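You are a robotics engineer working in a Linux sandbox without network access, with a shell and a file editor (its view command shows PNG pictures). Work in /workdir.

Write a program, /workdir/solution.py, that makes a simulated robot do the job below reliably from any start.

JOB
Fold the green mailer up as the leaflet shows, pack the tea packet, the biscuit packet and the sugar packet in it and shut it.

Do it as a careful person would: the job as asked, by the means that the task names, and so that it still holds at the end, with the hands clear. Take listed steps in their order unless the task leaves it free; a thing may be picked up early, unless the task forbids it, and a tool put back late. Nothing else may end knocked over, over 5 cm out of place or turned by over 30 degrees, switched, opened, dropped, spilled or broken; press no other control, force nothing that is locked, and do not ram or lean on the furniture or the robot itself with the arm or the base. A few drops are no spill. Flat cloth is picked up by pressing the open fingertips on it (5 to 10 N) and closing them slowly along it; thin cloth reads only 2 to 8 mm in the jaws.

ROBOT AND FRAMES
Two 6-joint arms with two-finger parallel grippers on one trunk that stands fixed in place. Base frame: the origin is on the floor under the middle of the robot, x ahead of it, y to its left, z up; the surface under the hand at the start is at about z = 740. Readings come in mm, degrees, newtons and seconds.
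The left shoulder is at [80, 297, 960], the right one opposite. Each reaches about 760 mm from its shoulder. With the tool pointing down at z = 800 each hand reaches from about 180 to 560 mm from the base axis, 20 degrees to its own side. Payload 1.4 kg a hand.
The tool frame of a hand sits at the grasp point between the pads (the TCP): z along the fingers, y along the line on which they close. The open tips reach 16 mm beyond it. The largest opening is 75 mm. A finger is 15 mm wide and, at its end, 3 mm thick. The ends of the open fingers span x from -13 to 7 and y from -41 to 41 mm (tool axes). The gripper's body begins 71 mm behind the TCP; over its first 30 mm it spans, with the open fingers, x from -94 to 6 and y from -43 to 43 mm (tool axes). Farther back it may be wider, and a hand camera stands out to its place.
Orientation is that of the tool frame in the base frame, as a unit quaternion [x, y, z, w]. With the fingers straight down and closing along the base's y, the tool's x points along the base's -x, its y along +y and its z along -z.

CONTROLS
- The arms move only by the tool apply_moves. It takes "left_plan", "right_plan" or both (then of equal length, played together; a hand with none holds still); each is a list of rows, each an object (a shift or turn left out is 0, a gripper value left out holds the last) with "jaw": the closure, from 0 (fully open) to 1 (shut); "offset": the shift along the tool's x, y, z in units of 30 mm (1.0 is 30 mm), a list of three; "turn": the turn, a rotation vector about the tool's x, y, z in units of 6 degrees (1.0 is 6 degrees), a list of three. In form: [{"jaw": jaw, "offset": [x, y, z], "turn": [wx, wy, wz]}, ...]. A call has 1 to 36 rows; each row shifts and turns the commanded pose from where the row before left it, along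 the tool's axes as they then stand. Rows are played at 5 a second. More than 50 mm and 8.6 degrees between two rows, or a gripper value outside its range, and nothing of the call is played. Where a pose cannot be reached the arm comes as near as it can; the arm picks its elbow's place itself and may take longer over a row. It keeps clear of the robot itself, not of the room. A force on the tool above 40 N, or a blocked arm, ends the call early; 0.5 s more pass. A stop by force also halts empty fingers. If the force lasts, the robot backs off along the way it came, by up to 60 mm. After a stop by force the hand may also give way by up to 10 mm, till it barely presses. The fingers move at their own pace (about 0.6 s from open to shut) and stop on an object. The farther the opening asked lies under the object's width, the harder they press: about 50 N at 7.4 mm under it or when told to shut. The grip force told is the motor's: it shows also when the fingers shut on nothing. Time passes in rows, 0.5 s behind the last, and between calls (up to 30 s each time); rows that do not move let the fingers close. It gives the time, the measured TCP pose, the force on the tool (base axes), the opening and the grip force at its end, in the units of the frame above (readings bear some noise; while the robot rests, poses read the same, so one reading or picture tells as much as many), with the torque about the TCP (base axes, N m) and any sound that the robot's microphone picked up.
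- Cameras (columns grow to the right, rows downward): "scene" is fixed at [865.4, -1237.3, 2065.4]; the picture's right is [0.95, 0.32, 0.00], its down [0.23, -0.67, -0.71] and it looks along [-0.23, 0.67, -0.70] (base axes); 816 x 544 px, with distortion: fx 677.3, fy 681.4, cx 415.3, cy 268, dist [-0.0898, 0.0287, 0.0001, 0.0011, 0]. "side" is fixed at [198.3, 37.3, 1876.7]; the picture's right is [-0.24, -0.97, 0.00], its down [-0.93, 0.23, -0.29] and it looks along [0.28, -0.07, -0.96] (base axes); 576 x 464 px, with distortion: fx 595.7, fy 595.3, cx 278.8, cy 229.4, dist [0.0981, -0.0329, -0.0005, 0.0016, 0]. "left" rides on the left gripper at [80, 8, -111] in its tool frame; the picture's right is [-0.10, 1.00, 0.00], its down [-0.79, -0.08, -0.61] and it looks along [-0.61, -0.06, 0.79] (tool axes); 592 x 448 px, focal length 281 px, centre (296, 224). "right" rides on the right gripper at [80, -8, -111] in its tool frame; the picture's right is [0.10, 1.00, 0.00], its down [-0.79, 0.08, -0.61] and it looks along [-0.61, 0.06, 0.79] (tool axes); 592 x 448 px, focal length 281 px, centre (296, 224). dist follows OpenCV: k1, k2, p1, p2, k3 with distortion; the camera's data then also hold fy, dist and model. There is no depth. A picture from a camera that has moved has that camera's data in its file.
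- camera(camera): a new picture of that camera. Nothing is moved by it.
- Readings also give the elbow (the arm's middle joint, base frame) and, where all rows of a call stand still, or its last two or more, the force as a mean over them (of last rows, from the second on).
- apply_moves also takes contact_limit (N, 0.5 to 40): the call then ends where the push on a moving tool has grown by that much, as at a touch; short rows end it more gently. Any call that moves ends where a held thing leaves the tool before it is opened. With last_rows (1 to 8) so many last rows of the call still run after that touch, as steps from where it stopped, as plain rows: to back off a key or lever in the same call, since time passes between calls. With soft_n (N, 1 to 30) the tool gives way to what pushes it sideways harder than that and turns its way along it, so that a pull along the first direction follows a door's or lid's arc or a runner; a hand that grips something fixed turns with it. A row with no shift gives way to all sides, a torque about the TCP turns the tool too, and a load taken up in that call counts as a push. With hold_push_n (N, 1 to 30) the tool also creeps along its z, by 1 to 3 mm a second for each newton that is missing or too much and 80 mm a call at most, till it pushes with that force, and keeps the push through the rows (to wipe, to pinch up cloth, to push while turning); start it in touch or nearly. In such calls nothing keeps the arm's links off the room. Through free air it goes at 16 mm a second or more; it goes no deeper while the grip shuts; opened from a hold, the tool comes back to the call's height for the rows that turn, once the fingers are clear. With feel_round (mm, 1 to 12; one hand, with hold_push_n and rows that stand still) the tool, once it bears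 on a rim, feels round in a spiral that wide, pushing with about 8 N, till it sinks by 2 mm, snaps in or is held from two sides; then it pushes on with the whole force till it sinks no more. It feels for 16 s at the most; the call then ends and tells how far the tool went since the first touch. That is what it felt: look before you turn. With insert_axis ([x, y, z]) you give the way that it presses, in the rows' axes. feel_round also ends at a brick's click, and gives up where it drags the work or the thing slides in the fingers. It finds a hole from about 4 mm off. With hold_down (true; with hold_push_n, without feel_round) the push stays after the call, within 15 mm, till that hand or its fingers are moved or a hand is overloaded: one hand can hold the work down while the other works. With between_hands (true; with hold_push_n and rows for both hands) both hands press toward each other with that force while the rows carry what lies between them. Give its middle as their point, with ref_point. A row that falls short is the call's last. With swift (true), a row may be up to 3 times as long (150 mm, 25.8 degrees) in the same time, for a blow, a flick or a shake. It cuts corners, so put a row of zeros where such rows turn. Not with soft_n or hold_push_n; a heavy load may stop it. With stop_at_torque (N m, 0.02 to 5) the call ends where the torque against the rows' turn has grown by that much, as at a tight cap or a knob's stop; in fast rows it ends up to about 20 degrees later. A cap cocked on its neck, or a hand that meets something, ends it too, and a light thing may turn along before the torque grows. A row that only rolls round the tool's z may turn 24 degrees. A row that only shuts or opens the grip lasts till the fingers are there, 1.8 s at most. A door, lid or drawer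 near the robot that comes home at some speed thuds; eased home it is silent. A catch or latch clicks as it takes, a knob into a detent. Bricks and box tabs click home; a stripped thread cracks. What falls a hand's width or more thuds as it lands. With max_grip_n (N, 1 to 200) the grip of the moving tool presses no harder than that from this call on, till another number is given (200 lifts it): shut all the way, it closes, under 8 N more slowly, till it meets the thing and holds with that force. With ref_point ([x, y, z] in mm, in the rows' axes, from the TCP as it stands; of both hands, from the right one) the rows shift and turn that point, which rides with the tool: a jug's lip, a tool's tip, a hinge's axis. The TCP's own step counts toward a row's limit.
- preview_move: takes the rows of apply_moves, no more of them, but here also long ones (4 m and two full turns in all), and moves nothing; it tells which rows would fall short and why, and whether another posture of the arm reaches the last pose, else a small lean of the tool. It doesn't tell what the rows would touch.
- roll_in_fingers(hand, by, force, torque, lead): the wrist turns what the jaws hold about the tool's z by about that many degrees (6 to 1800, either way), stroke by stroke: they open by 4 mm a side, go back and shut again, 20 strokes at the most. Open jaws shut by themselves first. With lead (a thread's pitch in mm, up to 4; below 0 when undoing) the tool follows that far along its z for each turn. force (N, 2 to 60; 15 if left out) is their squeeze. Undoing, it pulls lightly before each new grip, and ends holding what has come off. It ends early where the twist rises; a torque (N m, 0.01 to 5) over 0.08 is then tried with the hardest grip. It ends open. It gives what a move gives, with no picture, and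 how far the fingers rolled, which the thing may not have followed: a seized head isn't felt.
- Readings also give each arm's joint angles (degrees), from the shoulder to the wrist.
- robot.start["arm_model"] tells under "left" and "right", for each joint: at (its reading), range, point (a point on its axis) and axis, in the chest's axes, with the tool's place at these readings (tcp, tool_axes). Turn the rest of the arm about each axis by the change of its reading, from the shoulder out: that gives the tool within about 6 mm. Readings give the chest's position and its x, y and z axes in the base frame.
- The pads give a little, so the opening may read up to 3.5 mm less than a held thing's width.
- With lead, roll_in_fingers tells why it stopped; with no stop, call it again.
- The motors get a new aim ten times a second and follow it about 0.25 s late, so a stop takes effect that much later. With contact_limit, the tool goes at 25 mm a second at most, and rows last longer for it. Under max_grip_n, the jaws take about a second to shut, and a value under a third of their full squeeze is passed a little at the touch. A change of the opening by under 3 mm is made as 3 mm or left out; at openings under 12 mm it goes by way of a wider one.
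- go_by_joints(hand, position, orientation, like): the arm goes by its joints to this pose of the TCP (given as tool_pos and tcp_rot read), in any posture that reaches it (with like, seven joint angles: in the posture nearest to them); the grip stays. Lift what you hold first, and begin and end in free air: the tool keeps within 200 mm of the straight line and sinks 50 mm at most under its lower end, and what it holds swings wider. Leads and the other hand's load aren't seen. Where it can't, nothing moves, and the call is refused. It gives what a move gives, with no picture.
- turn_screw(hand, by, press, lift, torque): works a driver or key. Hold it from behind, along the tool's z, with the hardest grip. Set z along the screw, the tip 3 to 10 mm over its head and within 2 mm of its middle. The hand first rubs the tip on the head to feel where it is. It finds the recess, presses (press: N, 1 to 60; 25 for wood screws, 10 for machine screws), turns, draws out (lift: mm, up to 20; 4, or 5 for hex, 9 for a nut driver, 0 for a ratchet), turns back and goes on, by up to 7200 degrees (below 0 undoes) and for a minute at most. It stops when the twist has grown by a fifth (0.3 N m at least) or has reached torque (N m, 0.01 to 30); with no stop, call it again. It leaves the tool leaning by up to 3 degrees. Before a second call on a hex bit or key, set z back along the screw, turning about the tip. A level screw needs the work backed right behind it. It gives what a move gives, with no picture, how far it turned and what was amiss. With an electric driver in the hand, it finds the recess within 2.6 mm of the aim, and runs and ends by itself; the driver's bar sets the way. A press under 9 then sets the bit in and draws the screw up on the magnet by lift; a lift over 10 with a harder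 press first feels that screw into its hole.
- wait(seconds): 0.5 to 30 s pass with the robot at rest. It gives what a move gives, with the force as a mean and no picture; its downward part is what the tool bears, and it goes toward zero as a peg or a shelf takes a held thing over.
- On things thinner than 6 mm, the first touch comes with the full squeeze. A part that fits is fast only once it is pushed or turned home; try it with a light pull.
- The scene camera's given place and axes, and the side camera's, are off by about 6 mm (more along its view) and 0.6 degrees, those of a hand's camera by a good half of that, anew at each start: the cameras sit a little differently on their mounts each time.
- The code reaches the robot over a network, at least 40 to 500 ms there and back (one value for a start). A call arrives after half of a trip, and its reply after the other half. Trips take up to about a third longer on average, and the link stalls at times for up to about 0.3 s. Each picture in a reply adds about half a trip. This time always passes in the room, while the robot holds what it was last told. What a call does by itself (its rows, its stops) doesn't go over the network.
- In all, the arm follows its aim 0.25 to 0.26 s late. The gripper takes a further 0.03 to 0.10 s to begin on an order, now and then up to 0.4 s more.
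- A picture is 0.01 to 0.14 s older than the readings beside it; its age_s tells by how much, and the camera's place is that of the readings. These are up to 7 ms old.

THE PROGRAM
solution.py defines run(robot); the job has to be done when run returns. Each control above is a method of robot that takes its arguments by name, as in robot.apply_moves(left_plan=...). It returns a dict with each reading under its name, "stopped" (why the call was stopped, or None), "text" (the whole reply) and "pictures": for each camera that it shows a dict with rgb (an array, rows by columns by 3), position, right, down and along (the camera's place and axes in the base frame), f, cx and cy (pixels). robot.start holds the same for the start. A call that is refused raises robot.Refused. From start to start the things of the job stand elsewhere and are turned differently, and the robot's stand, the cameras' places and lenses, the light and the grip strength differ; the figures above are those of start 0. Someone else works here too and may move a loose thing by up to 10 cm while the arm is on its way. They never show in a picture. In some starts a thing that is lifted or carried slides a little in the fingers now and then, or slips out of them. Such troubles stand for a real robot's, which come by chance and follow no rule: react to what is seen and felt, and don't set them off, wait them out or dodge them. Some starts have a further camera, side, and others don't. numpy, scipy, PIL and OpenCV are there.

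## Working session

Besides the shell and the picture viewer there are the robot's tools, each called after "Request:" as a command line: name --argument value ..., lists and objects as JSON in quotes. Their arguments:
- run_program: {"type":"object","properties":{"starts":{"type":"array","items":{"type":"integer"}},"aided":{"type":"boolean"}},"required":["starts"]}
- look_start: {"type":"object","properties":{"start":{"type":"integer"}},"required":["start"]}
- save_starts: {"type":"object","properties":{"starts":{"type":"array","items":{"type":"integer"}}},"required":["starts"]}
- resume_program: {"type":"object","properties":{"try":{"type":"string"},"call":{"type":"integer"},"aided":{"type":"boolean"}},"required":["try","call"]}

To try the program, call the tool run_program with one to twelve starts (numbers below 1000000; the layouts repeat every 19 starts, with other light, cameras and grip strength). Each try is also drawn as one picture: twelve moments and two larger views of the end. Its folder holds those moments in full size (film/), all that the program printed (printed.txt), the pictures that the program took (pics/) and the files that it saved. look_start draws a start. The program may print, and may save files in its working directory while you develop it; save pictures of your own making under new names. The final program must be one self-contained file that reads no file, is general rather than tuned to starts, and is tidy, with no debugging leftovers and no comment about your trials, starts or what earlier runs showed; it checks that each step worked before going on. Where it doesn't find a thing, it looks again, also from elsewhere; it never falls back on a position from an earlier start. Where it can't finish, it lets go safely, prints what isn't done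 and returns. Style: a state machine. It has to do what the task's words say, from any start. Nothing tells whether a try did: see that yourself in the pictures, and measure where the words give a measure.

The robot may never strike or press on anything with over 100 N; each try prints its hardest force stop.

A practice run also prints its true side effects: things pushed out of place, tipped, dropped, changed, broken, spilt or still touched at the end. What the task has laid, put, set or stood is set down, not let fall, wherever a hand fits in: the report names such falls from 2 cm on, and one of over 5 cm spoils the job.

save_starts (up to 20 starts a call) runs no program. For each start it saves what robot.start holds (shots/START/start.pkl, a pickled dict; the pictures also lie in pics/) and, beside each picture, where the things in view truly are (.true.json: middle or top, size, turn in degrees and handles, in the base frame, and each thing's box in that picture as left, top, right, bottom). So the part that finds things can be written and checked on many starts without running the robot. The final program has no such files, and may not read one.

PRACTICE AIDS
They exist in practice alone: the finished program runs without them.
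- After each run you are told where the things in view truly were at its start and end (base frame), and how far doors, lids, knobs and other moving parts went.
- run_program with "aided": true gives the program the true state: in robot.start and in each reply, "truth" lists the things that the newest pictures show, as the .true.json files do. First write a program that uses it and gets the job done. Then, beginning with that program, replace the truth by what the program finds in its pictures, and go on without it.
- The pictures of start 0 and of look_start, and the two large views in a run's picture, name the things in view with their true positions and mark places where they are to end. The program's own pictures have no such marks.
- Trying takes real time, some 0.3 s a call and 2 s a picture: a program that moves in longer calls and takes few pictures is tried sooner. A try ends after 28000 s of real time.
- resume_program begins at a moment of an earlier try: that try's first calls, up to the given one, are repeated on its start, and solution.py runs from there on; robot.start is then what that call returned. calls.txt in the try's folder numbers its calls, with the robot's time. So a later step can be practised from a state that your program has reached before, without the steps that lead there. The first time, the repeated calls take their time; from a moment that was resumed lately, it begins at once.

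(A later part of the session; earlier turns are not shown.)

```bash
cd /workdir; cat src/d_packets.py src/f_machine.py
```

```text
# ---------------------------------------------------------------- handling packets

GRASP_TILT = 27
Grasp = namedtuple('Grasp', 'hand yaw tilt lean room merit')


def leaning(tilt, back):
    """Tool axes that close along X, with the hand leaning back toward the robot and out to its own side."""
    return rx(back) @ tool(tilt, 0, -90)


def ease(hand, aims):
    """The least room that these aims leave: degrees to a joint's limit, or mm to the table or the robot's trunk."""
    centres, radii = np.vstack([aim.p + BODY_BALLS[:, :3] @ aim.R.T for aim in aims]), np.tile(BODY_BALLS[:, 3], len(aims))
    gaps = np.minimum(centres[:, 2] - TABLE, from_trunk(centres))
    return min(min(inverse(hand, aim.p, aim.R)[1] for aim in aims), (gaps - radii).min() - 8)


def grasp_at(name, centre, yaw, tilt, lean):
    """The aim that straddles a packet across its width."""
    axes, opening = rz(yaw) @ rx(lean) @ ry(tilt) @ np.diag([1.0, -1, -1]), min(75, PACKETS[name][1] + 22)
    tip = np.array([*centre[:2], centre[2] - PACKETS[name][2] / 2 + 2 + clearance(axes, opening)])
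    return Aim(tip - axes @ TIP, axes, opening, NONE)


def grasp_room(hand, aim):
    return ease(hand, [aim, raised(aim, 28), drawn_back(raised(aim, 10), 85)])


def grasps(name, packet, tilts=(GRASP_TILT,), leans=(0,)):
    """The grasps that are within easy reach, the easiest first."""
    options = []
    for hand in HANDS:
        for style in corners((packet.yaw, packet.yaw + 180), tilts, leans):
            room = grasp_room(hand, grasp_at(name, packet.centre, *style))
            merit = min(room, 15) - 0.1 * abs(style[1]) - 0.6 * abs(style[2]) + 0.02 * SIDE[hand] * packet.centre[1]
            if room > 3:
                options.append(Grasp(hand, *style, room, merit))
    return sorted(options, key=lambda grasp: -grasp.merit)


def note_packets(job, views, names):
    """Notes where these packets lie on the table, each from the nearest camera that shows it."""
    for name in names:
        job.packets.pop(name, None)
        found = [(norm(packet.centre - view.eye) * (1 + packet.misfit), packet) for view in views
                 for packet in [find_packet(view, name)] if packet]
        if found:
            job.packets[name] = min(found, key=lambda pair: pair[0])[1]


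def seek_packets(job, names):
    """Looks over the table for these packets, from one place after another."""
    for pose in SURVEY + CALIBRATION[:1]:
        note_packets(job, job.views_from(pose), names)
        names = [name for name in names if name not in job.packets]
        if not names:
            return
    note_packets(job, [job.view(camera) for camera in job.robot.start['pictures'] if camera not in HANDS], names)
    if any(name not in job.packets for name in names):
        raise GiveUp(f'cannot find the {names[0]} packet')


def pick(job, name, grasp):
    """Takes a packet after a look from just above it. Gives its grasp, or None if the packet was not there."""
    hand, known = grasp.hand, job.packets[name]
    above = drawn_back(raised(grasp_at(name, known.centre, *grasp[1:4]), 10), 85)
    job.fly({hand: above, OTHER[hand]: ROOM.aim(OTHER[hand], *REST)}, hold=2)
    note_packets(job, [job.view(hand)], [name])
    packet = job.packets.get(name)
    if not packet or norm(packet.centre - known.centre) > 20 or abs(wrap(packet.yaw - known.yaw, 180)) > 12:
        return None
    del job.packets[name]
    grasp = grasp._replace(yaw=grasp.yaw + wrap(packet.yaw - grasp.yaw, 180))
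    aim = grasp_at(name, packet.centre, *grasp[1:4])
    job.go(hand, [drawn_back(raised(aim, 25), 10), raised(aim, 25)])
    job.settle(hand)
    job.go(hand, aim, step=10, hold=1)
    if job.miss(hand)[2] < 8 and abs(job.grip(hand, 0, max_grip_n=20) - PACKETS[name][1]) < 6:
        return grasp
    job.grip(hand, 75)
    job.rise(hand, 50)
    return None


def hook(job, name, spot):
    """Draws a packet that is too far away for a grasp toward a spot, with the shut fingertips behind it."""
    packet = job.packets.pop(name)
    hand = L if packet.centre[1] > 0 else R
    pull = spot - packet.centre
    way = pull / norm(pull)
    behind = packet.centre - way * (28 - ((packet_corners(name, NONE, packet.yaw)) @ way).min())
    out = behind - shoulder(hand)
    options = []
    for tilt, roll in corners((15, 30, 42), (0, -45, 45, -90, 90), (0,))[:, :2]:
        axes = tool(tilt, np.degrees(np.arctan2(-out[1], -out[0])), roll)
        start = Aim(np.array([*behind[:2], TABLE + 5 + clearance(axes)]) - axes @ TIP, axes, 0, NONE)
        aims = [raised(start, 60), start, start._replace(p=start.p + way * min(norm(pull) + 25, 130))]
        options.append((min(ease(hand, aims), 10) - 0.05 * tilt, aims))
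    above, start, end = max(options, key=lambda option: option[0])[1]
    job.fly({hand: above})
    job.go(hand, [start, end], step=12)
    job.go(hand, [end._replace(p=end.p - 15 * way), raised(end._replace(p=end.p - 15 * way), 60)])


def parked(name, packet):
    """Whether a packet lies out of the way of the folding, leaves room for another, and can be taken for packing."""
    x, y = packet.centre[:2]
    return (y > 425 or y < -385) and (300 < x < 410 or x > 490) and any(way.room > 6 for way in grasps(name, packet))


def parking_spots(job, name):
    """The freest spots beside the working area, each with its merit."""
    here = job.packets[name].centre
    others = [packet.centre[:2] for other, packet in job.packets.items() if other != name]
    mailer = Shape(job.box, job.tracker.angles)
    spots = corners((360, 385, 515, 540), (450, 490, 530) if here[1] > 0 else (-410, -450), (here[2],))

    def merit(spot):
        gap = min([mailer.distance(spot[None])[0] + 30] + [norm((spot[:2] - other) * [0.85, 1]) for other in others])
        return min(gap, 120) - 0.03 * norm(spot - here) - 0.05 * abs(spot[1])

    spots = [(merit(spot), spot) for spot in spots if parked(name, Packet(spot, 0, 0))]
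    return sorted(spots, key=lambda pair: -pair[0])[:5]


def park(job, name):
    """Carries a packet low over the table to a free spot, and lays it about lengthwise away from the robot."""
    packet, spots, options = job.packets[name], parking_spots(job, name), []
    for grasp in grasps(name, packet, range(-40, 41, 10), (0, -8, 8))[:24]:
        start = raised(grasp_at(name, packet.centre, *grasp[1:4]), 26)
        for merit, spot in spots:
            for yaw in (0, 180, 30, -30, 150, 210, 60, -60, 120, 240):
                end = grasp_at(name, spot, yaw, grasp.tilt, grasp.lean)
                if grasp_room(grasp.hand, end) > 4 and ease(grasp.hand, between(start, raised(end, 26), 999, 30)) > 4:
                    options.append((merit + 0.3 * grasp.merit - 0.1 * abs(wrap(yaw, 180)), grasp, end))
    if not options:
        return hook(job, name, spots[0][1])
    grasp, end = max(options, key=lambda option: option[0])[1:]
    if not pick(job, name, grasp):
        return None
    hand, held = grasp.hand, end._replace(w=0)
    job.go(hand, [raised(job.goal(hand), 26), raised(held, 26), raised(held, 10), held], step=30, turn=8, again=0)
    job.grip(hand, end.w)
    job.go(hand, [raised(end, 25), drawn_back(raised(end, 10), 85)], step=40, hold=2)
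    return note_packets(job, [job.view(hand)], [name])


def pack(job, name, grasp):
    """Lays a packet on the middle of the floor, or on the packets that are there."""
    if not pick(job, name, grasp):
        return
    hand = grasp.hand
    box, level = job.box, CARD + sum(PACKETS[other][2] for other in job.packed)
    attitude, opening = leaning(0, GRASP_TILT), PACKETS[name][1] + 10

    def at(x, y, z, opening=0):
        return box.aim(hand, (x, y, z + 2 + clearance(attitude)), attitude, opening)

    job.move({hand: [raised(job.goal(hand), 20), at(300, 0, 30), at(190, -10, 92), at(60, -5, 92), at(0, 3, 90)]},
             step=30, turn=8, again=0)
    job.settle(hand)
    job.view(hand)
    job.move({hand: [at(0, 3, level + 12), at(0, 3, level - 1)]}, step=9, hold=1, again=0)
    job.grip(hand, opening)
    job.go(hand, [at(0, 0, 100, opening), at(0, -25, 140, opening)], step=30, hold=2)
    job.view(hand)
    job.packed.append(name)


# ---------------------------------------------------------------- the states
# Each state checks what the last look showed, does one step if that is still needed, and names the next state.

TURNING_POINT = np.array([440, 60, TABLE])
PRYING_PLACE, BUILDING_PLACE = on_table(415, 50, -47), on_table(410, 10, -90)


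def survey(job):
    job.attempt('find the flat mailer', 3)
    views = [view for pose in SURVEY for view in job.views_from(pose)]
    for hand in HANDS:
        job.tracker.sight_fingertips([view for view in views if view.hand == hand])
    if not (job.tracker.find_blank(views) and job.calibrate(views)):
        return survey
    note_packets(job, views, PACKETS)
    return clear_table


def clear_table(job):
    """Parks the packets beside the working area, the outermost first."""
    lost = [name for name in PACKETS if name not in job.packets]
    if lost:
        seek_packets(job, lost)
    astray = [name for name, packet in job.packets.items() if not parked(name, packet)]
    if not astray:
        job.expect()
        return place_blank
    name = max(astray, key=lambda name: abs(job.packets[name].centre[1]))
    job.attempt(f'put the {name} packet aside', 6)
    park(job, name)
    return clear_table


def place_blank(job):
    """Brings the blank to where the hands can best get under its front, turning it clear of the leaflet."""
    middle, turn = job.box.to_room([0, 40, 0]), wrap(PRYING_PLACE.yaw - job.box.yaw)
    target = PRYING_PLACE.to_room([0, 40, 0])
    if norm(target - middle) < 10 + 2 * job.tries.get('move the blank into place', 0) and abs(turn) < 6:
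        return calibrate
    job.attempt('move the blank into place', 12)
    job.expect()
    if abs(turn) > 60:
        target = TURNING_POINT
    if norm(target - middle) > 80:
        target, turn = middle + (target - middle) * min(1, 150 / norm(target - middle)), 0
    drag_blank(job, target, np.clip(turn, -60, 60))
    return place_blank


def calibrate(job):
    job.attempt('measure the arms against the blank', 3)
    if job.calibrate([view for pose in CALIBRATION for view in job.views_from(pose)]):
        return back_wall
    job.expect()
    return place_blank


def front_is_ajar(job):
    """Whether a finger fits under the front wall. If not, lifts that by its ear, or first pries the ear up."""
    if job.angle('front') > 15:
        return True
    if job.angle('right front ear') > 17:
        job.attempt('break the front crease', 4)
        job.expect({'front': 28, 'right front ear': 12}, either('front', 0, 70), either('right front ear', -20, 70))
        break_front_crease(job)
    else:
        job.attempt('lift a corner of the blank', 6)
        job.expect({'right front ear': 30}, either('right front ear', 0, 80))
        pry_ear(job)
    return False


def back_wall(job):
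    back = job.angle('back')
    if back > 80:
        return front_wall
    if back > 35:
        job.attempt('stand the back wall up', 3)
        job.expect({'back': 86}, either('back', 30, 110), either('lid', -30, 30), either('front', 0, 60))
        bend_back_wall(job)
    elif front_is_ajar(job):
        job.attempt('break the back crease', 3)
        job.expect({'back': 58}, either('back', 0, 90), either('front', 0, 70))
        break_back_crease(job)
    return back_wall


def front_wall(job):
    if job.angle('front') > 80:
        return square_up
    if front_is_ajar(job):
        job.attempt('stand the front wall up', 3)
        job.expect({'front': 87, 'left front ear': -20, 'right front ear': -20}, either('front', 10, 110),
                   *[either(f'{hand} front ear', -48, 20) for hand in HANDS])
        bend_front_wall(job)
    return front_wall


def out_of_place(job, shift, turn):
    """Whether the mailer stands too far from its building place; if so, slides it there."""
    if norm(job.box.origin - BUILDING_PLACE.origin) < shift and abs(wrap(job.box.yaw - BUILDING_PLACE.yaw)) < turn:
        return False
    job.attempt('slide the mailer into place', 8)
    job.expect(None, either('back', 60, 100), either('front', 60, 100))
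    slide_box(job, BUILDING_PLACE)
    return True


def square_up(job):
    return square_up if out_of_place(job, 10, 5) else ears


def ears(job):
    for hand in (R, L):
        starts = {wall: job.angle(f'{hand} {wall} ear') for wall in ('front', 'back')}
        todo = [wall for wall, angle in starts.items() if angle < 62]
        if todo and not out_of_place(job, 16, 8):
            job.attempt(f'fold the {hand} ears in', 3)
            job.expect({f'{hand} {wall} ear': 80 for wall in todo}, either('back', 60, 100), either('front', 60, 100),
                       *[either(f'{hand} {wall} ear', -40, 130) for wall in starts])
            job.fly({hand: job.box.aim(hand, (170, -80, 130), EAR_ATTITUDES['front'][0, 1:])})
            press(job, OTHER[hand], (20, 20), rx(17) @ tool(20, 0, 0), 20, above=90)
            for wall in todo:
                bend_ear(job, hand, wall, starts[wall])
        if todo:
            return ears
    return side_walls


def side_choices(hand):
    bends = [(10, 0.5), (40, 0.8), (70, 0.8), (100, 0.8), (100, 0.5), (140, 0.6), (180, 0.5)]
    return [side_angles(hand, outer, *bend) for outer in range(0, 97, 6) for bend in bends if outer > 30 or bend[0] < 50]


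def side_walls(job):
    for hand in (L, R):
        if hand in job.locked:
            continue
        if out_of_place(job, 20, 8):
            return side_walls
        first, outer = not job.locked, job.angle(f'{hand} outer')
        if outer < 28:
            job.attempt(f'raise the {hand} side wall', 3)
            job.expect(side_angles(hand, 50, 12), side_choices(hand), either('back', 60, 100))
            raise_side(job, hand)
        elif first and job.angle('back') < 84 and job.tries.get('right the back wall', 0) < 2:
            job.attempt('right the back wall', 2)
            job.expect(None, either('back', 60, 100))
            right_back_wall(job, OTHER[hand])
            job.rise(OTHER[hand], 95)
        else:
            job.attempt(f'lock the {hand} side wall', 3)
            job.expect(side_angles(hand, 50, 110, 0.4), side_choices(hand), either('back', 60, 100))
            if lock_side(job, hand, first):
                job.locked.append(hand)
                job.tracker.fix({**side_angles(hand, 89.7, 180, 0.45), f'{hand} front ear': 89.5, f'{hand} back ear': 89.5})
                job.expect({'front': 89, 'back': 89})
        return side_walls
    return fill_box


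def fill_box(job):
    todo = [name for name in PACKETS if name not in job.packed]
    if not todo:
        job.expect()
        return wings
    job.attempt(f'pack the {todo[0]} packet', 6)
    if todo[0] not in job.packets:
        seek_packets(job, todo[:1])
    ways = grasps(todo[0], job.packets[todo[0]])
    if ways:
        pack(job, todo[0], ways[0])
    else:
        park(job, todo[0])
    return fill_box


def wings(job):
    for hand in (R, L):
        start = job.angle(f'{hand} wing')
        if start > 88:
            continue
        if not out_of_place(job, 14, 6):
            job.attempt(f'fold the {hand} wing in', 3)
            job.expect({f'{hand} wing': 95}, either('lid', -24, 30), either(f'{hand} wing', -10, 130))
            bend_wing(job, hand, start)
        return wings
    return tuck


def tuck(job):
    start = job.angle('tuck')
    if start > 42:
        return lid
    if not out_of_place(job, 14, 6):
        job.attempt('fold the tuck', 3)
        job.expect({'tuck': 52}, either('lid', -24, 30), either('tuck', 0, 110))
        bend_tuck(job, start)
    return tuck


def lid(job):
    if job.angle('lid') + job.angle('back') > 175:
        return None
    job.attempt('shut the lid', 3)
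    start = job.angle('tuck'), job.angle('lid') + job.angle('back') - 90.5
    job.expect({'lid': 90, 'tuck': 88, 'back': 90}, [{'lid': a, 'tuck': b} for a in range(-4, 97, 5) for b in (55, 70, 88)])
    shut_lid(job, *start)
    return lid


def back_off(job):
    """Takes the force off, opens fingers that are not shut on nothing, and draws both hands out along the fingers."""
    job.regain(HANDS)
    job.move({hand: job.goal(hand)._replace(w=75 * (job.arm[hand].w > 1)) for hand in HANDS}, hold=3)
    job.move({hand: drawn_back(job.goal(hand), 70) for hand in HANDS})


def advance(job, state):
    """Runs one state and the look that it asks for. Gives the next state."""
    try:
        if job.choices is not None:
            job.look()
        return state(job)
    except (Halt, job.robot.Refused) as reason:
        print(f'{state.__name__}: {reason}')
        job.attempt('go on without stops', 12)
        back_off(job)
        return state


def run(robot):
    job, state = Job(robot), survey
    try:
        while state:
            state = advance(job, state)
    except (GiveUp, Halt, robot.Refused) as reason:
        print(f'Not done: {reason}. The job stopped at the state {state.__name__}.')
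```

```bash
cd /workdir; cat src/c_motion.py
```

```text
# ---------------------------------------------------------------- moving the arms

class Halt(Exception):
    """A motion ended early, or a check within a step failed."""


class GiveUp(Exception):
    """The job cannot be finished."""


class Arm:
    """Turns true fingertip aims into commands, allowing for joint offsets, sag, softness and friction."""

    def __init__(self, hand, readings):
        self.hand = hand
        self.errors, self.lead = np.zeros(len(ARM_SPREAD)), np.zeros(6)
        self.read(readings)
        self.sent = Aim(*self.reported, self.w, NONE)
        self.goal = self.here()

    def read(self, readings):
        self.q = np.delete(np.array(readings[f'{self.hand}_joint angles'], float), 2)
        self.w = readings[f'{self.hand}_grip_width']
        self.reported = (np.array(readings[f'{self.hand}_tool_pos'], float),
                         Rotation.from_quat(readings[f'{self.hand}_tcp_rot']).as_matrix())

    def here(self, force=NONE, contact=TIP):
        return Aim(*true_chain(self.hand, self.q, self.errors, force, contact)[:2], self.w, force, contact)

    def plan(self, aim):
        """The joint readings at which the fingertips are at the aim, and the torques that its force takes."""
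        q = inverse(self.hand, aim.p - self.errors[BASE], aim.R)[0]
        chain = forward(self.hand, q)
        torque = moments(chain, chain.p + chain.R @ aim.contact, aim.force)
        return q - self.errors[JOINTS] + FLEX * (torque - arm_weight(chain)), torque

    def friction(self, q, torque, lead):
        weight = arm_weight(forward(self.hand, q))
        return lead * (STICK + RUB * np.abs(weight - torque)) + [0, 0.2 - 0.03 * weight[1], -0.1, 0, 0, 0]

    def commands(self, start, path):
        result = []
        last, load = self.plan(start)
        if not start.force.any():
            last = self.q
        for k, aim in enumerate(path):
            q, torque = self.plan(aim)
            change = q - last + 0.1 * GIVE * (torque - load)
            moves = np.abs(change) > 0.08
            self.lead = np.where(moves, np.sign(change), self.lead)
            rows = [q + GIVE * torque + DRAG * (q - last)]
            if k == 0:
                rows.insert(0, np.where(moves, last, q) + GIVE * load)
            if k == len(path) - 1:
                rows.append(q + GIVE * torque)
            extra = self.friction(q, torque, self.lead)
            result += [Aim(*forward(self.hand, np.clip(row + extra, LOWEST + 0.5, HIGHEST - 0.5))[:2], aim.w, aim.force)
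                       for row in rows]
            last, load = np.where(moves, q, last), np.where(moves, torque, load)
        return result

    def nudge(self):
        """A command that takes up what is left between the fingertips and their goal."""
        missing = self.plan(self.goal)[0] - self.q
        command = inverse(self.hand, self.sent.p, self.sent.R)[0]
        moves = np.abs(missing) > 0.12
        turns = moves & (np.sign(missing) != self.lead)
        full = np.abs(self.friction(self.q, 0, np.sign(missing)))
        reverse = self.q + missing + np.sign(missing) * np.clip(np.abs(command - self.q), 0.6 * full, full)
        self.lead = np.where(moves, np.sign(missing), self.lead)
        chain = forward(self.hand, np.where(turns, reverse, command + moves * missing))
        return self.sent._replace(p=chain.p, R=chain.R)


def between(a, b, step, turn):
    """Aims from a (left out) to b, at most step mm, turn degrees and 6 N apart."""
    count = int(np.ceil(max(norm(fingertip(b) - fingertip(a)) / step, norm(turn_between(a.R, b.R)) / turn,
                            norm(b.force - a.force) / 6, 1)))
    return [blend(a, b, (k + 1) / count) for k in range(count)]


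def row(a, b):
    return {'offset': (a.R.T @ (b.p - a.p) / 30).tolist(), 'turn': (turn_between(a.R, b.R) / 6).tolist(),
            'jaw': float(np.clip(1 - b.w / 75, 0, 1))}


class Body:
    """Both arms."""

    def __init__(self, robot):
        self.robot = robot
        self.arm = {hand: Arm(hand, robot.start) for hand in HANDS}
        self.clicks = 0

    def take(self, reply):
        self.clicks += reply['text'].count('click')
        for arm in self.arm.values():
            arm.read(reply)
        return reply

    def goal(self, hand):
        return self.arm[hand].goal

    def wait(self, seconds):
        self.take(self.robot.wait(seconds=seconds))

    def go(self, hand, way, **settings):
        self.move({hand: way}, **settings)

    def move(self, ways, step=25, turn=6, hold=0, again=2, **options):
        """Takes each hand through its aims. After a stop by force it tries to go on; else it raises Halt."""
        paths, commands = {}, {}
        for hand, way in ways.items():
            arm = self.arm[hand]
            aims = [arm.goal] + ([way] if isinstance(way, Aim) else way)
            paths[hand] = [aim for a, b in zip(aims, aims[1:]) for aim in between(a, b, step, turn)]
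            commands[hand] = arm.commands(arm.goal, paths[hand])
            arm.goal = aims[-1]
        why = self.play(commands, hold, options)
        if not why:
            return
        held = {hand: self.goal(hand) for hand in HANDS if hand not in ways}
        self.regain(HANDS)
        if not again or not ('passed its limit' in why or 'left the tool' in why):
            raise Halt(why)
        if held:
            self.move(held, again=0)
        rest = {hand: path[np.argmin([norm(aim.p - self.goal(hand).p) for aim in path]):] for hand, path in paths.items()}
        self.move(rest, step, turn, hold, again - 1, **options)

    def play(self, commands, hold=0, options=None):
        """Sends commanded poses as rows. Gives the reason if they were cut short."""
        poses = {hand: [self.arm[hand].sent] for hand in commands}
        for k in range(max(map(len, commands.values())) + hold):
            pairs = {hand: (poses[hand][-1], aims[min(k, len(aims) - 1)]) for hand, aims in commands.items()}
            count = int(np.ceil(max(max(norm(b.p - a.p) / 48, norm(turn_between(a.R, b.R)) / 8.4, 1)
                                    for a, b in pairs.values())))
            for hand, (a, b) in pairs.items():
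                poses[hand] += [blend(a, b, (i + 1) / count) for i in range(count)]
        for first in range(0, max(map(len, poses.values())) - 1, 36):
            part = {hand: aims[first:first + 37] for hand, aims in poses.items()}
            plans = {f'{hand}_plan': list(map(row, aims, aims[1:])) for hand, aims in part.items()}
            reply = self.take(self.robot.apply_moves(**plans, **(options or {})))
            for hand, aims in part.items():
                self.arm[hand].sent = aims[-1]
            if reply['stopped'] or 'hand out of reach' in reply['text']:
                return reply['stopped'] or 'a pose was out of reach'
        return None

    def regain(self, hands):
        """After a stop the commanded pose is unknown: sets it anew to where each hand stands."""
        for hand in hands:
            arm = self.arm[hand]
            p, axes = arm.reported
            try:
                self.take(self.robot.go_by_joints(hand=hand, position=(p + 4 * UP).tolist(),
                                                  orientation=Rotation.from_matrix(axes).as_quat().tolist()))
                p = p + 4 * UP
            except self.robot.Refused:
                pass
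            arm.sent = Aim(p, axes, arm.sent.w, NONE)
            arm.goal, arm.lead = arm.here()._replace(w=arm.sent.w), np.zeros(6)

    def miss(self, hand):
        """From the fingertips' goal to where they are."""
        arm = self.arm[hand]
        return fingertip(arm.here(*arm.goal[3:])) - fingertip(arm.goal)

    def settle(self, hand, within=2.0, most=20):
        for _ in range(3):
            if not within < norm(self.miss(hand)) < most:
                break
            if self.play({hand: [self.arm[hand].nudge()]}):
                self.regain(HANDS)
                raise Halt('a hand met something')

    def grip(self, hand, opening, **limit):
        """Sets the opening, waits for the fingers, and gives the opening that they reached."""
        self.go(hand, self.goal(hand)._replace(w=opening), **limit)
        for _ in range(4):
            before = self.arm[hand].w
            self.wait(0.5)
            if abs(self.arm[hand].w - before) < 0.5:
                break
        return self.arm[hand].w

    def rise(self, hand, height):
        """Takes the force off and lifts the fingertips straight up to this height over the table."""
        goal = self.goal(hand)
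        self.go(hand, [raised(goal, 0), raised(goal, max(0, TABLE + height - fingertip(goal)[2]))], step=30)

    def sweep(self, hand, ways, step=12, share=0.8):
        """Pushes along ways while the other hand, which holds the mailer, pushes against that."""
        other = OTHER[hand]
        hold = self.goal(other)
        for way in ways:
            count = max(1, int(sum(np.ceil(norm(b.p - a.p) / step) for a, b in zip([self.goal(hand)] + way, way))))
            forces = np.linspace(self.goal(other).force, hold.force * UP - share * way[-1].force * [1, 1, 0], count + 1)
            self.move({hand: way, other: [hold._replace(force=force) for force in forces[1:]]}, step=step)


# ---------------------------------------------------------------- finding a way through free air

# Balls (x, y, z, radius) in the tool frame that cover a finger of the shut hand, and the hand's body and camera.
FINGER_BALLS = np.array([(1, 1, 12, 5), (-6, 3, -4, 10), (-14, 6, -22, 16), (-10, 10, -45, 17), (-42, 10, -47, 17),
                         (-76, 10, -54, 17)], float)
BODY_BALLS = np.array([(x, y, -80, 27) for x in (-72, -44, -16) for y in (-23, 23)] +
                      [(-44, 0, -125, 31), (-44, 0, -165, 31), (86, 0, -120, 33), (35, 0, -132, 18)], float)
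BERTH = 22


def from_trunk(points):
    beyond = points[:, ::2] - [153, 870]
    return norm(beyond.clip(0)) + beyond.max(1).clip(None, 0)


def balls(hand, aim):
    """The centres and radii of balls that cover the hand and forearm, and the degrees left to a joint's limit."""
    q, margin = inverse(hand, aim.p, aim.R)
    chain = forward(hand, q)
    elbow, bend, centre = chain.pivots[2:5]
    finger = FINGER_BALLS + [0, aim.w / 2, 0, 0]
    held = np.vstack([finger, finger * [1, -1, 1, 1], BODY_BALLS])
    arm = np.vstack([np.linspace(elbow, bend, 6)[2:], centre + np.outer((0, 35, 70), SIDE[hand] * chain.axes[4])])
    return np.vstack([aim.p + held[:, :3] @ aim.R.T, arm]), np.r_[held[:, 3], 30, 30, 30, 45, 36, 36, 36], margin


def drawn_back(aim, distance):
    return aim._replace(p=aim.p - distance * aim.R[:, 2], force=NONE)


def route(hand, start, goal, shape, others):
    """Aims that lead from start to goal round the mailer, the trunk and the other hand's places."""
    rivals = [balls(OTHER[hand], aim)[:2] for aim in others]

    def length(a, b):
        return norm(b.p - a.p)

    def cost(a, b):
        total = length(a, b)
        for aim in between(a, b, 14, 10) if a is not b else ():
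            centres, radii, margin = balls(hand, aim)
            gaps = [shape.distance(centres), centres[:, 2] - TABLE - 8, from_trunk(centres) + 8]
            gaps += [(norm(centres[:, None] - places) - sizes).min(1) - 15 for places, sizes in rivals]
            total += ((BERTH - np.r_[(gaps - radii).min(1), 3 * margin]).clip(0) ** 3).sum() / BERTH
        return total

    def stops(aim):
        shifts = [(0, 0, 60), (0, 0, 120), (-60, 0, 60), (-90, 0, 130), (0, 100, 10), (-40, 100, 70), (0, 160, 90)]
        return ([aim, drawn_back(aim, 70), raised(drawn_back(aim, 110), 40)] +
                [aim._replace(p=aim.p + np.array(shift) * [1, SIDE[hand], 1]) for shift in shifts])

    halfway = forward(hand, (inverse(hand, start.p, start.R)[0] + inverse(hand, goal.p, goal.R)[0]) / 2)
    halfway = [raised(Aim(halfway.p, halfway.R, goal.w, NONE), height) for height in (0, 50)]
    exits = [(cost(start, a), a) for a in stops(start) + halfway]
    entries = [(cost(b, goal), b) for b in stops(goal) + halfway]
    best, way = np.inf, None
    for ends, a, b in sorted(((out + back, a, b) for out, a in exits for back, b in entries),
                             key=lambda option: option[0] + length(*option[1:])):
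        if ends + length(a, b) >= best:
            break
        total = ends + cost(a, b)
        if total < best:
            best, way = total, [a] * (a is not start) + [b] * (b is not goal and b is not a) + [goal]
    return way


# ---------------------------------------------------------------- looking

LOOKS = (((190, 320, 200), (30, -40, -60)), ((170, 340, 230), (25, -50, -50)), ((250, 340, 250), (10, -90, 0)))
REST = (330, 290, 190), (15, 0, -60)
SURVEY = (((350, 230, 280), (25, -90, 0), 75), ((350, 210, 240), (15, -45, -50), 75), ((150, 260, 290), (30, -90, -50), 75),
          ((330, 430, 230), (25, -90, 0), 75))
CALIBRATION = (((210, 280, 200), (60, -20, -140)), ((160, 400, 90), (50, -90, -40)), ((70, 450, 120), (15, -40, -50)),
               ((140, 440, 120), (15, 10, 10)), ((170, 290, 120), (40, -40, 40)), ((240, 490, 150), (55, -30, 40)),
               ((60, 400, 90), (60, 10, 0)))


def either(name, low, high):
    """The angles that a crease may have, as choices for the tracker."""
    return [{name: angle} for angle in range(low, high + 1, 4)]


class Job(Body):
    """The arms together with what is known of the things on the table."""

    def __init__(self, robot):
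        super().__init__(robot)
        self.tracker = Tracker()
        self.packets = {}
        self.packed, self.locked = [], []
        self.expected, self.choices = {}, None
        self.tries = {}

    @property
    def box(self):
        return on_table(*self.tracker.box.origin[:2], self.tracker.box.yaw)

    def angle(self, name):
        return self.tracker.angles[name]

    def attempt(self, what, limit):
        self.tries[what] = self.tries.get(what, 0) + 1
        if self.tries[what] > limit:
            raise GiveUp(f'could not {what}')

    def expect(self, angles=None, *choices):
        """Notes what the coming step should do to the creases, and what else it may do; a look follows the step."""
        self.expected, self.choices = angles or {}, choices

    def fly(self, goals, **settings):
        """Takes the force off, and each empty hand through free air to its goal."""
        shape, ways = Shape(self.tracker.box or ROOM, self.tracker.angles), {}
        for hand, goal in goals.items():
            start, other = raised(self.goal(hand), 0), self.goal(OTHER[hand])
            ways[hand] = ([start] * bool(self.goal(hand).force.any()) +
                          route(hand, start, goal, shape, [goals.get(OTHER[hand], other)]))
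        self.move(ways, step=40, turn=8, max_grip_n=200, **settings)

    def make_room(self, hand):
        """Takes the other hand out of this hand's way."""
        self.fly({OTHER[hand]: ROOM.aim(OTHER[hand], *REST)})

    def view(self, camera):
        picture = self.robot.camera(camera=camera)['pictures'][camera]
        return self.tracker.place(View(picture, camera, self.arm[camera].w) if camera in HANDS else View(picture))

    def views_from(self, pose, hands=HANDS):
        self.fly({hand: ROOM.aim(hand, *pose) for hand in hands}, hold=2)
        return [self.view(hand) for hand in hands]

    def calibrate(self, views):
        confirmed = self.tracker.calibrate(views)
        for arm, errors in zip(self.arm.values(), self.tracker.errors):
            arm.errors = errors
            arm.goal = arm.here()._replace(w=arm.goal.w)
        return confirmed

    def look(self):
        """Finds the mailer and its creases anew with both hand cameras."""
        self.tracker.angles.update(self.expected)
        for pose in LOOKS:
            views = self.views_from(pose)
            self.tracker.follow(views, self.choices)
            if self.tracker.confirmed > 0.5:
                self.choices = None
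                return views
        raise GiveUp('the mailer is not in a shape that can be recognised')
```

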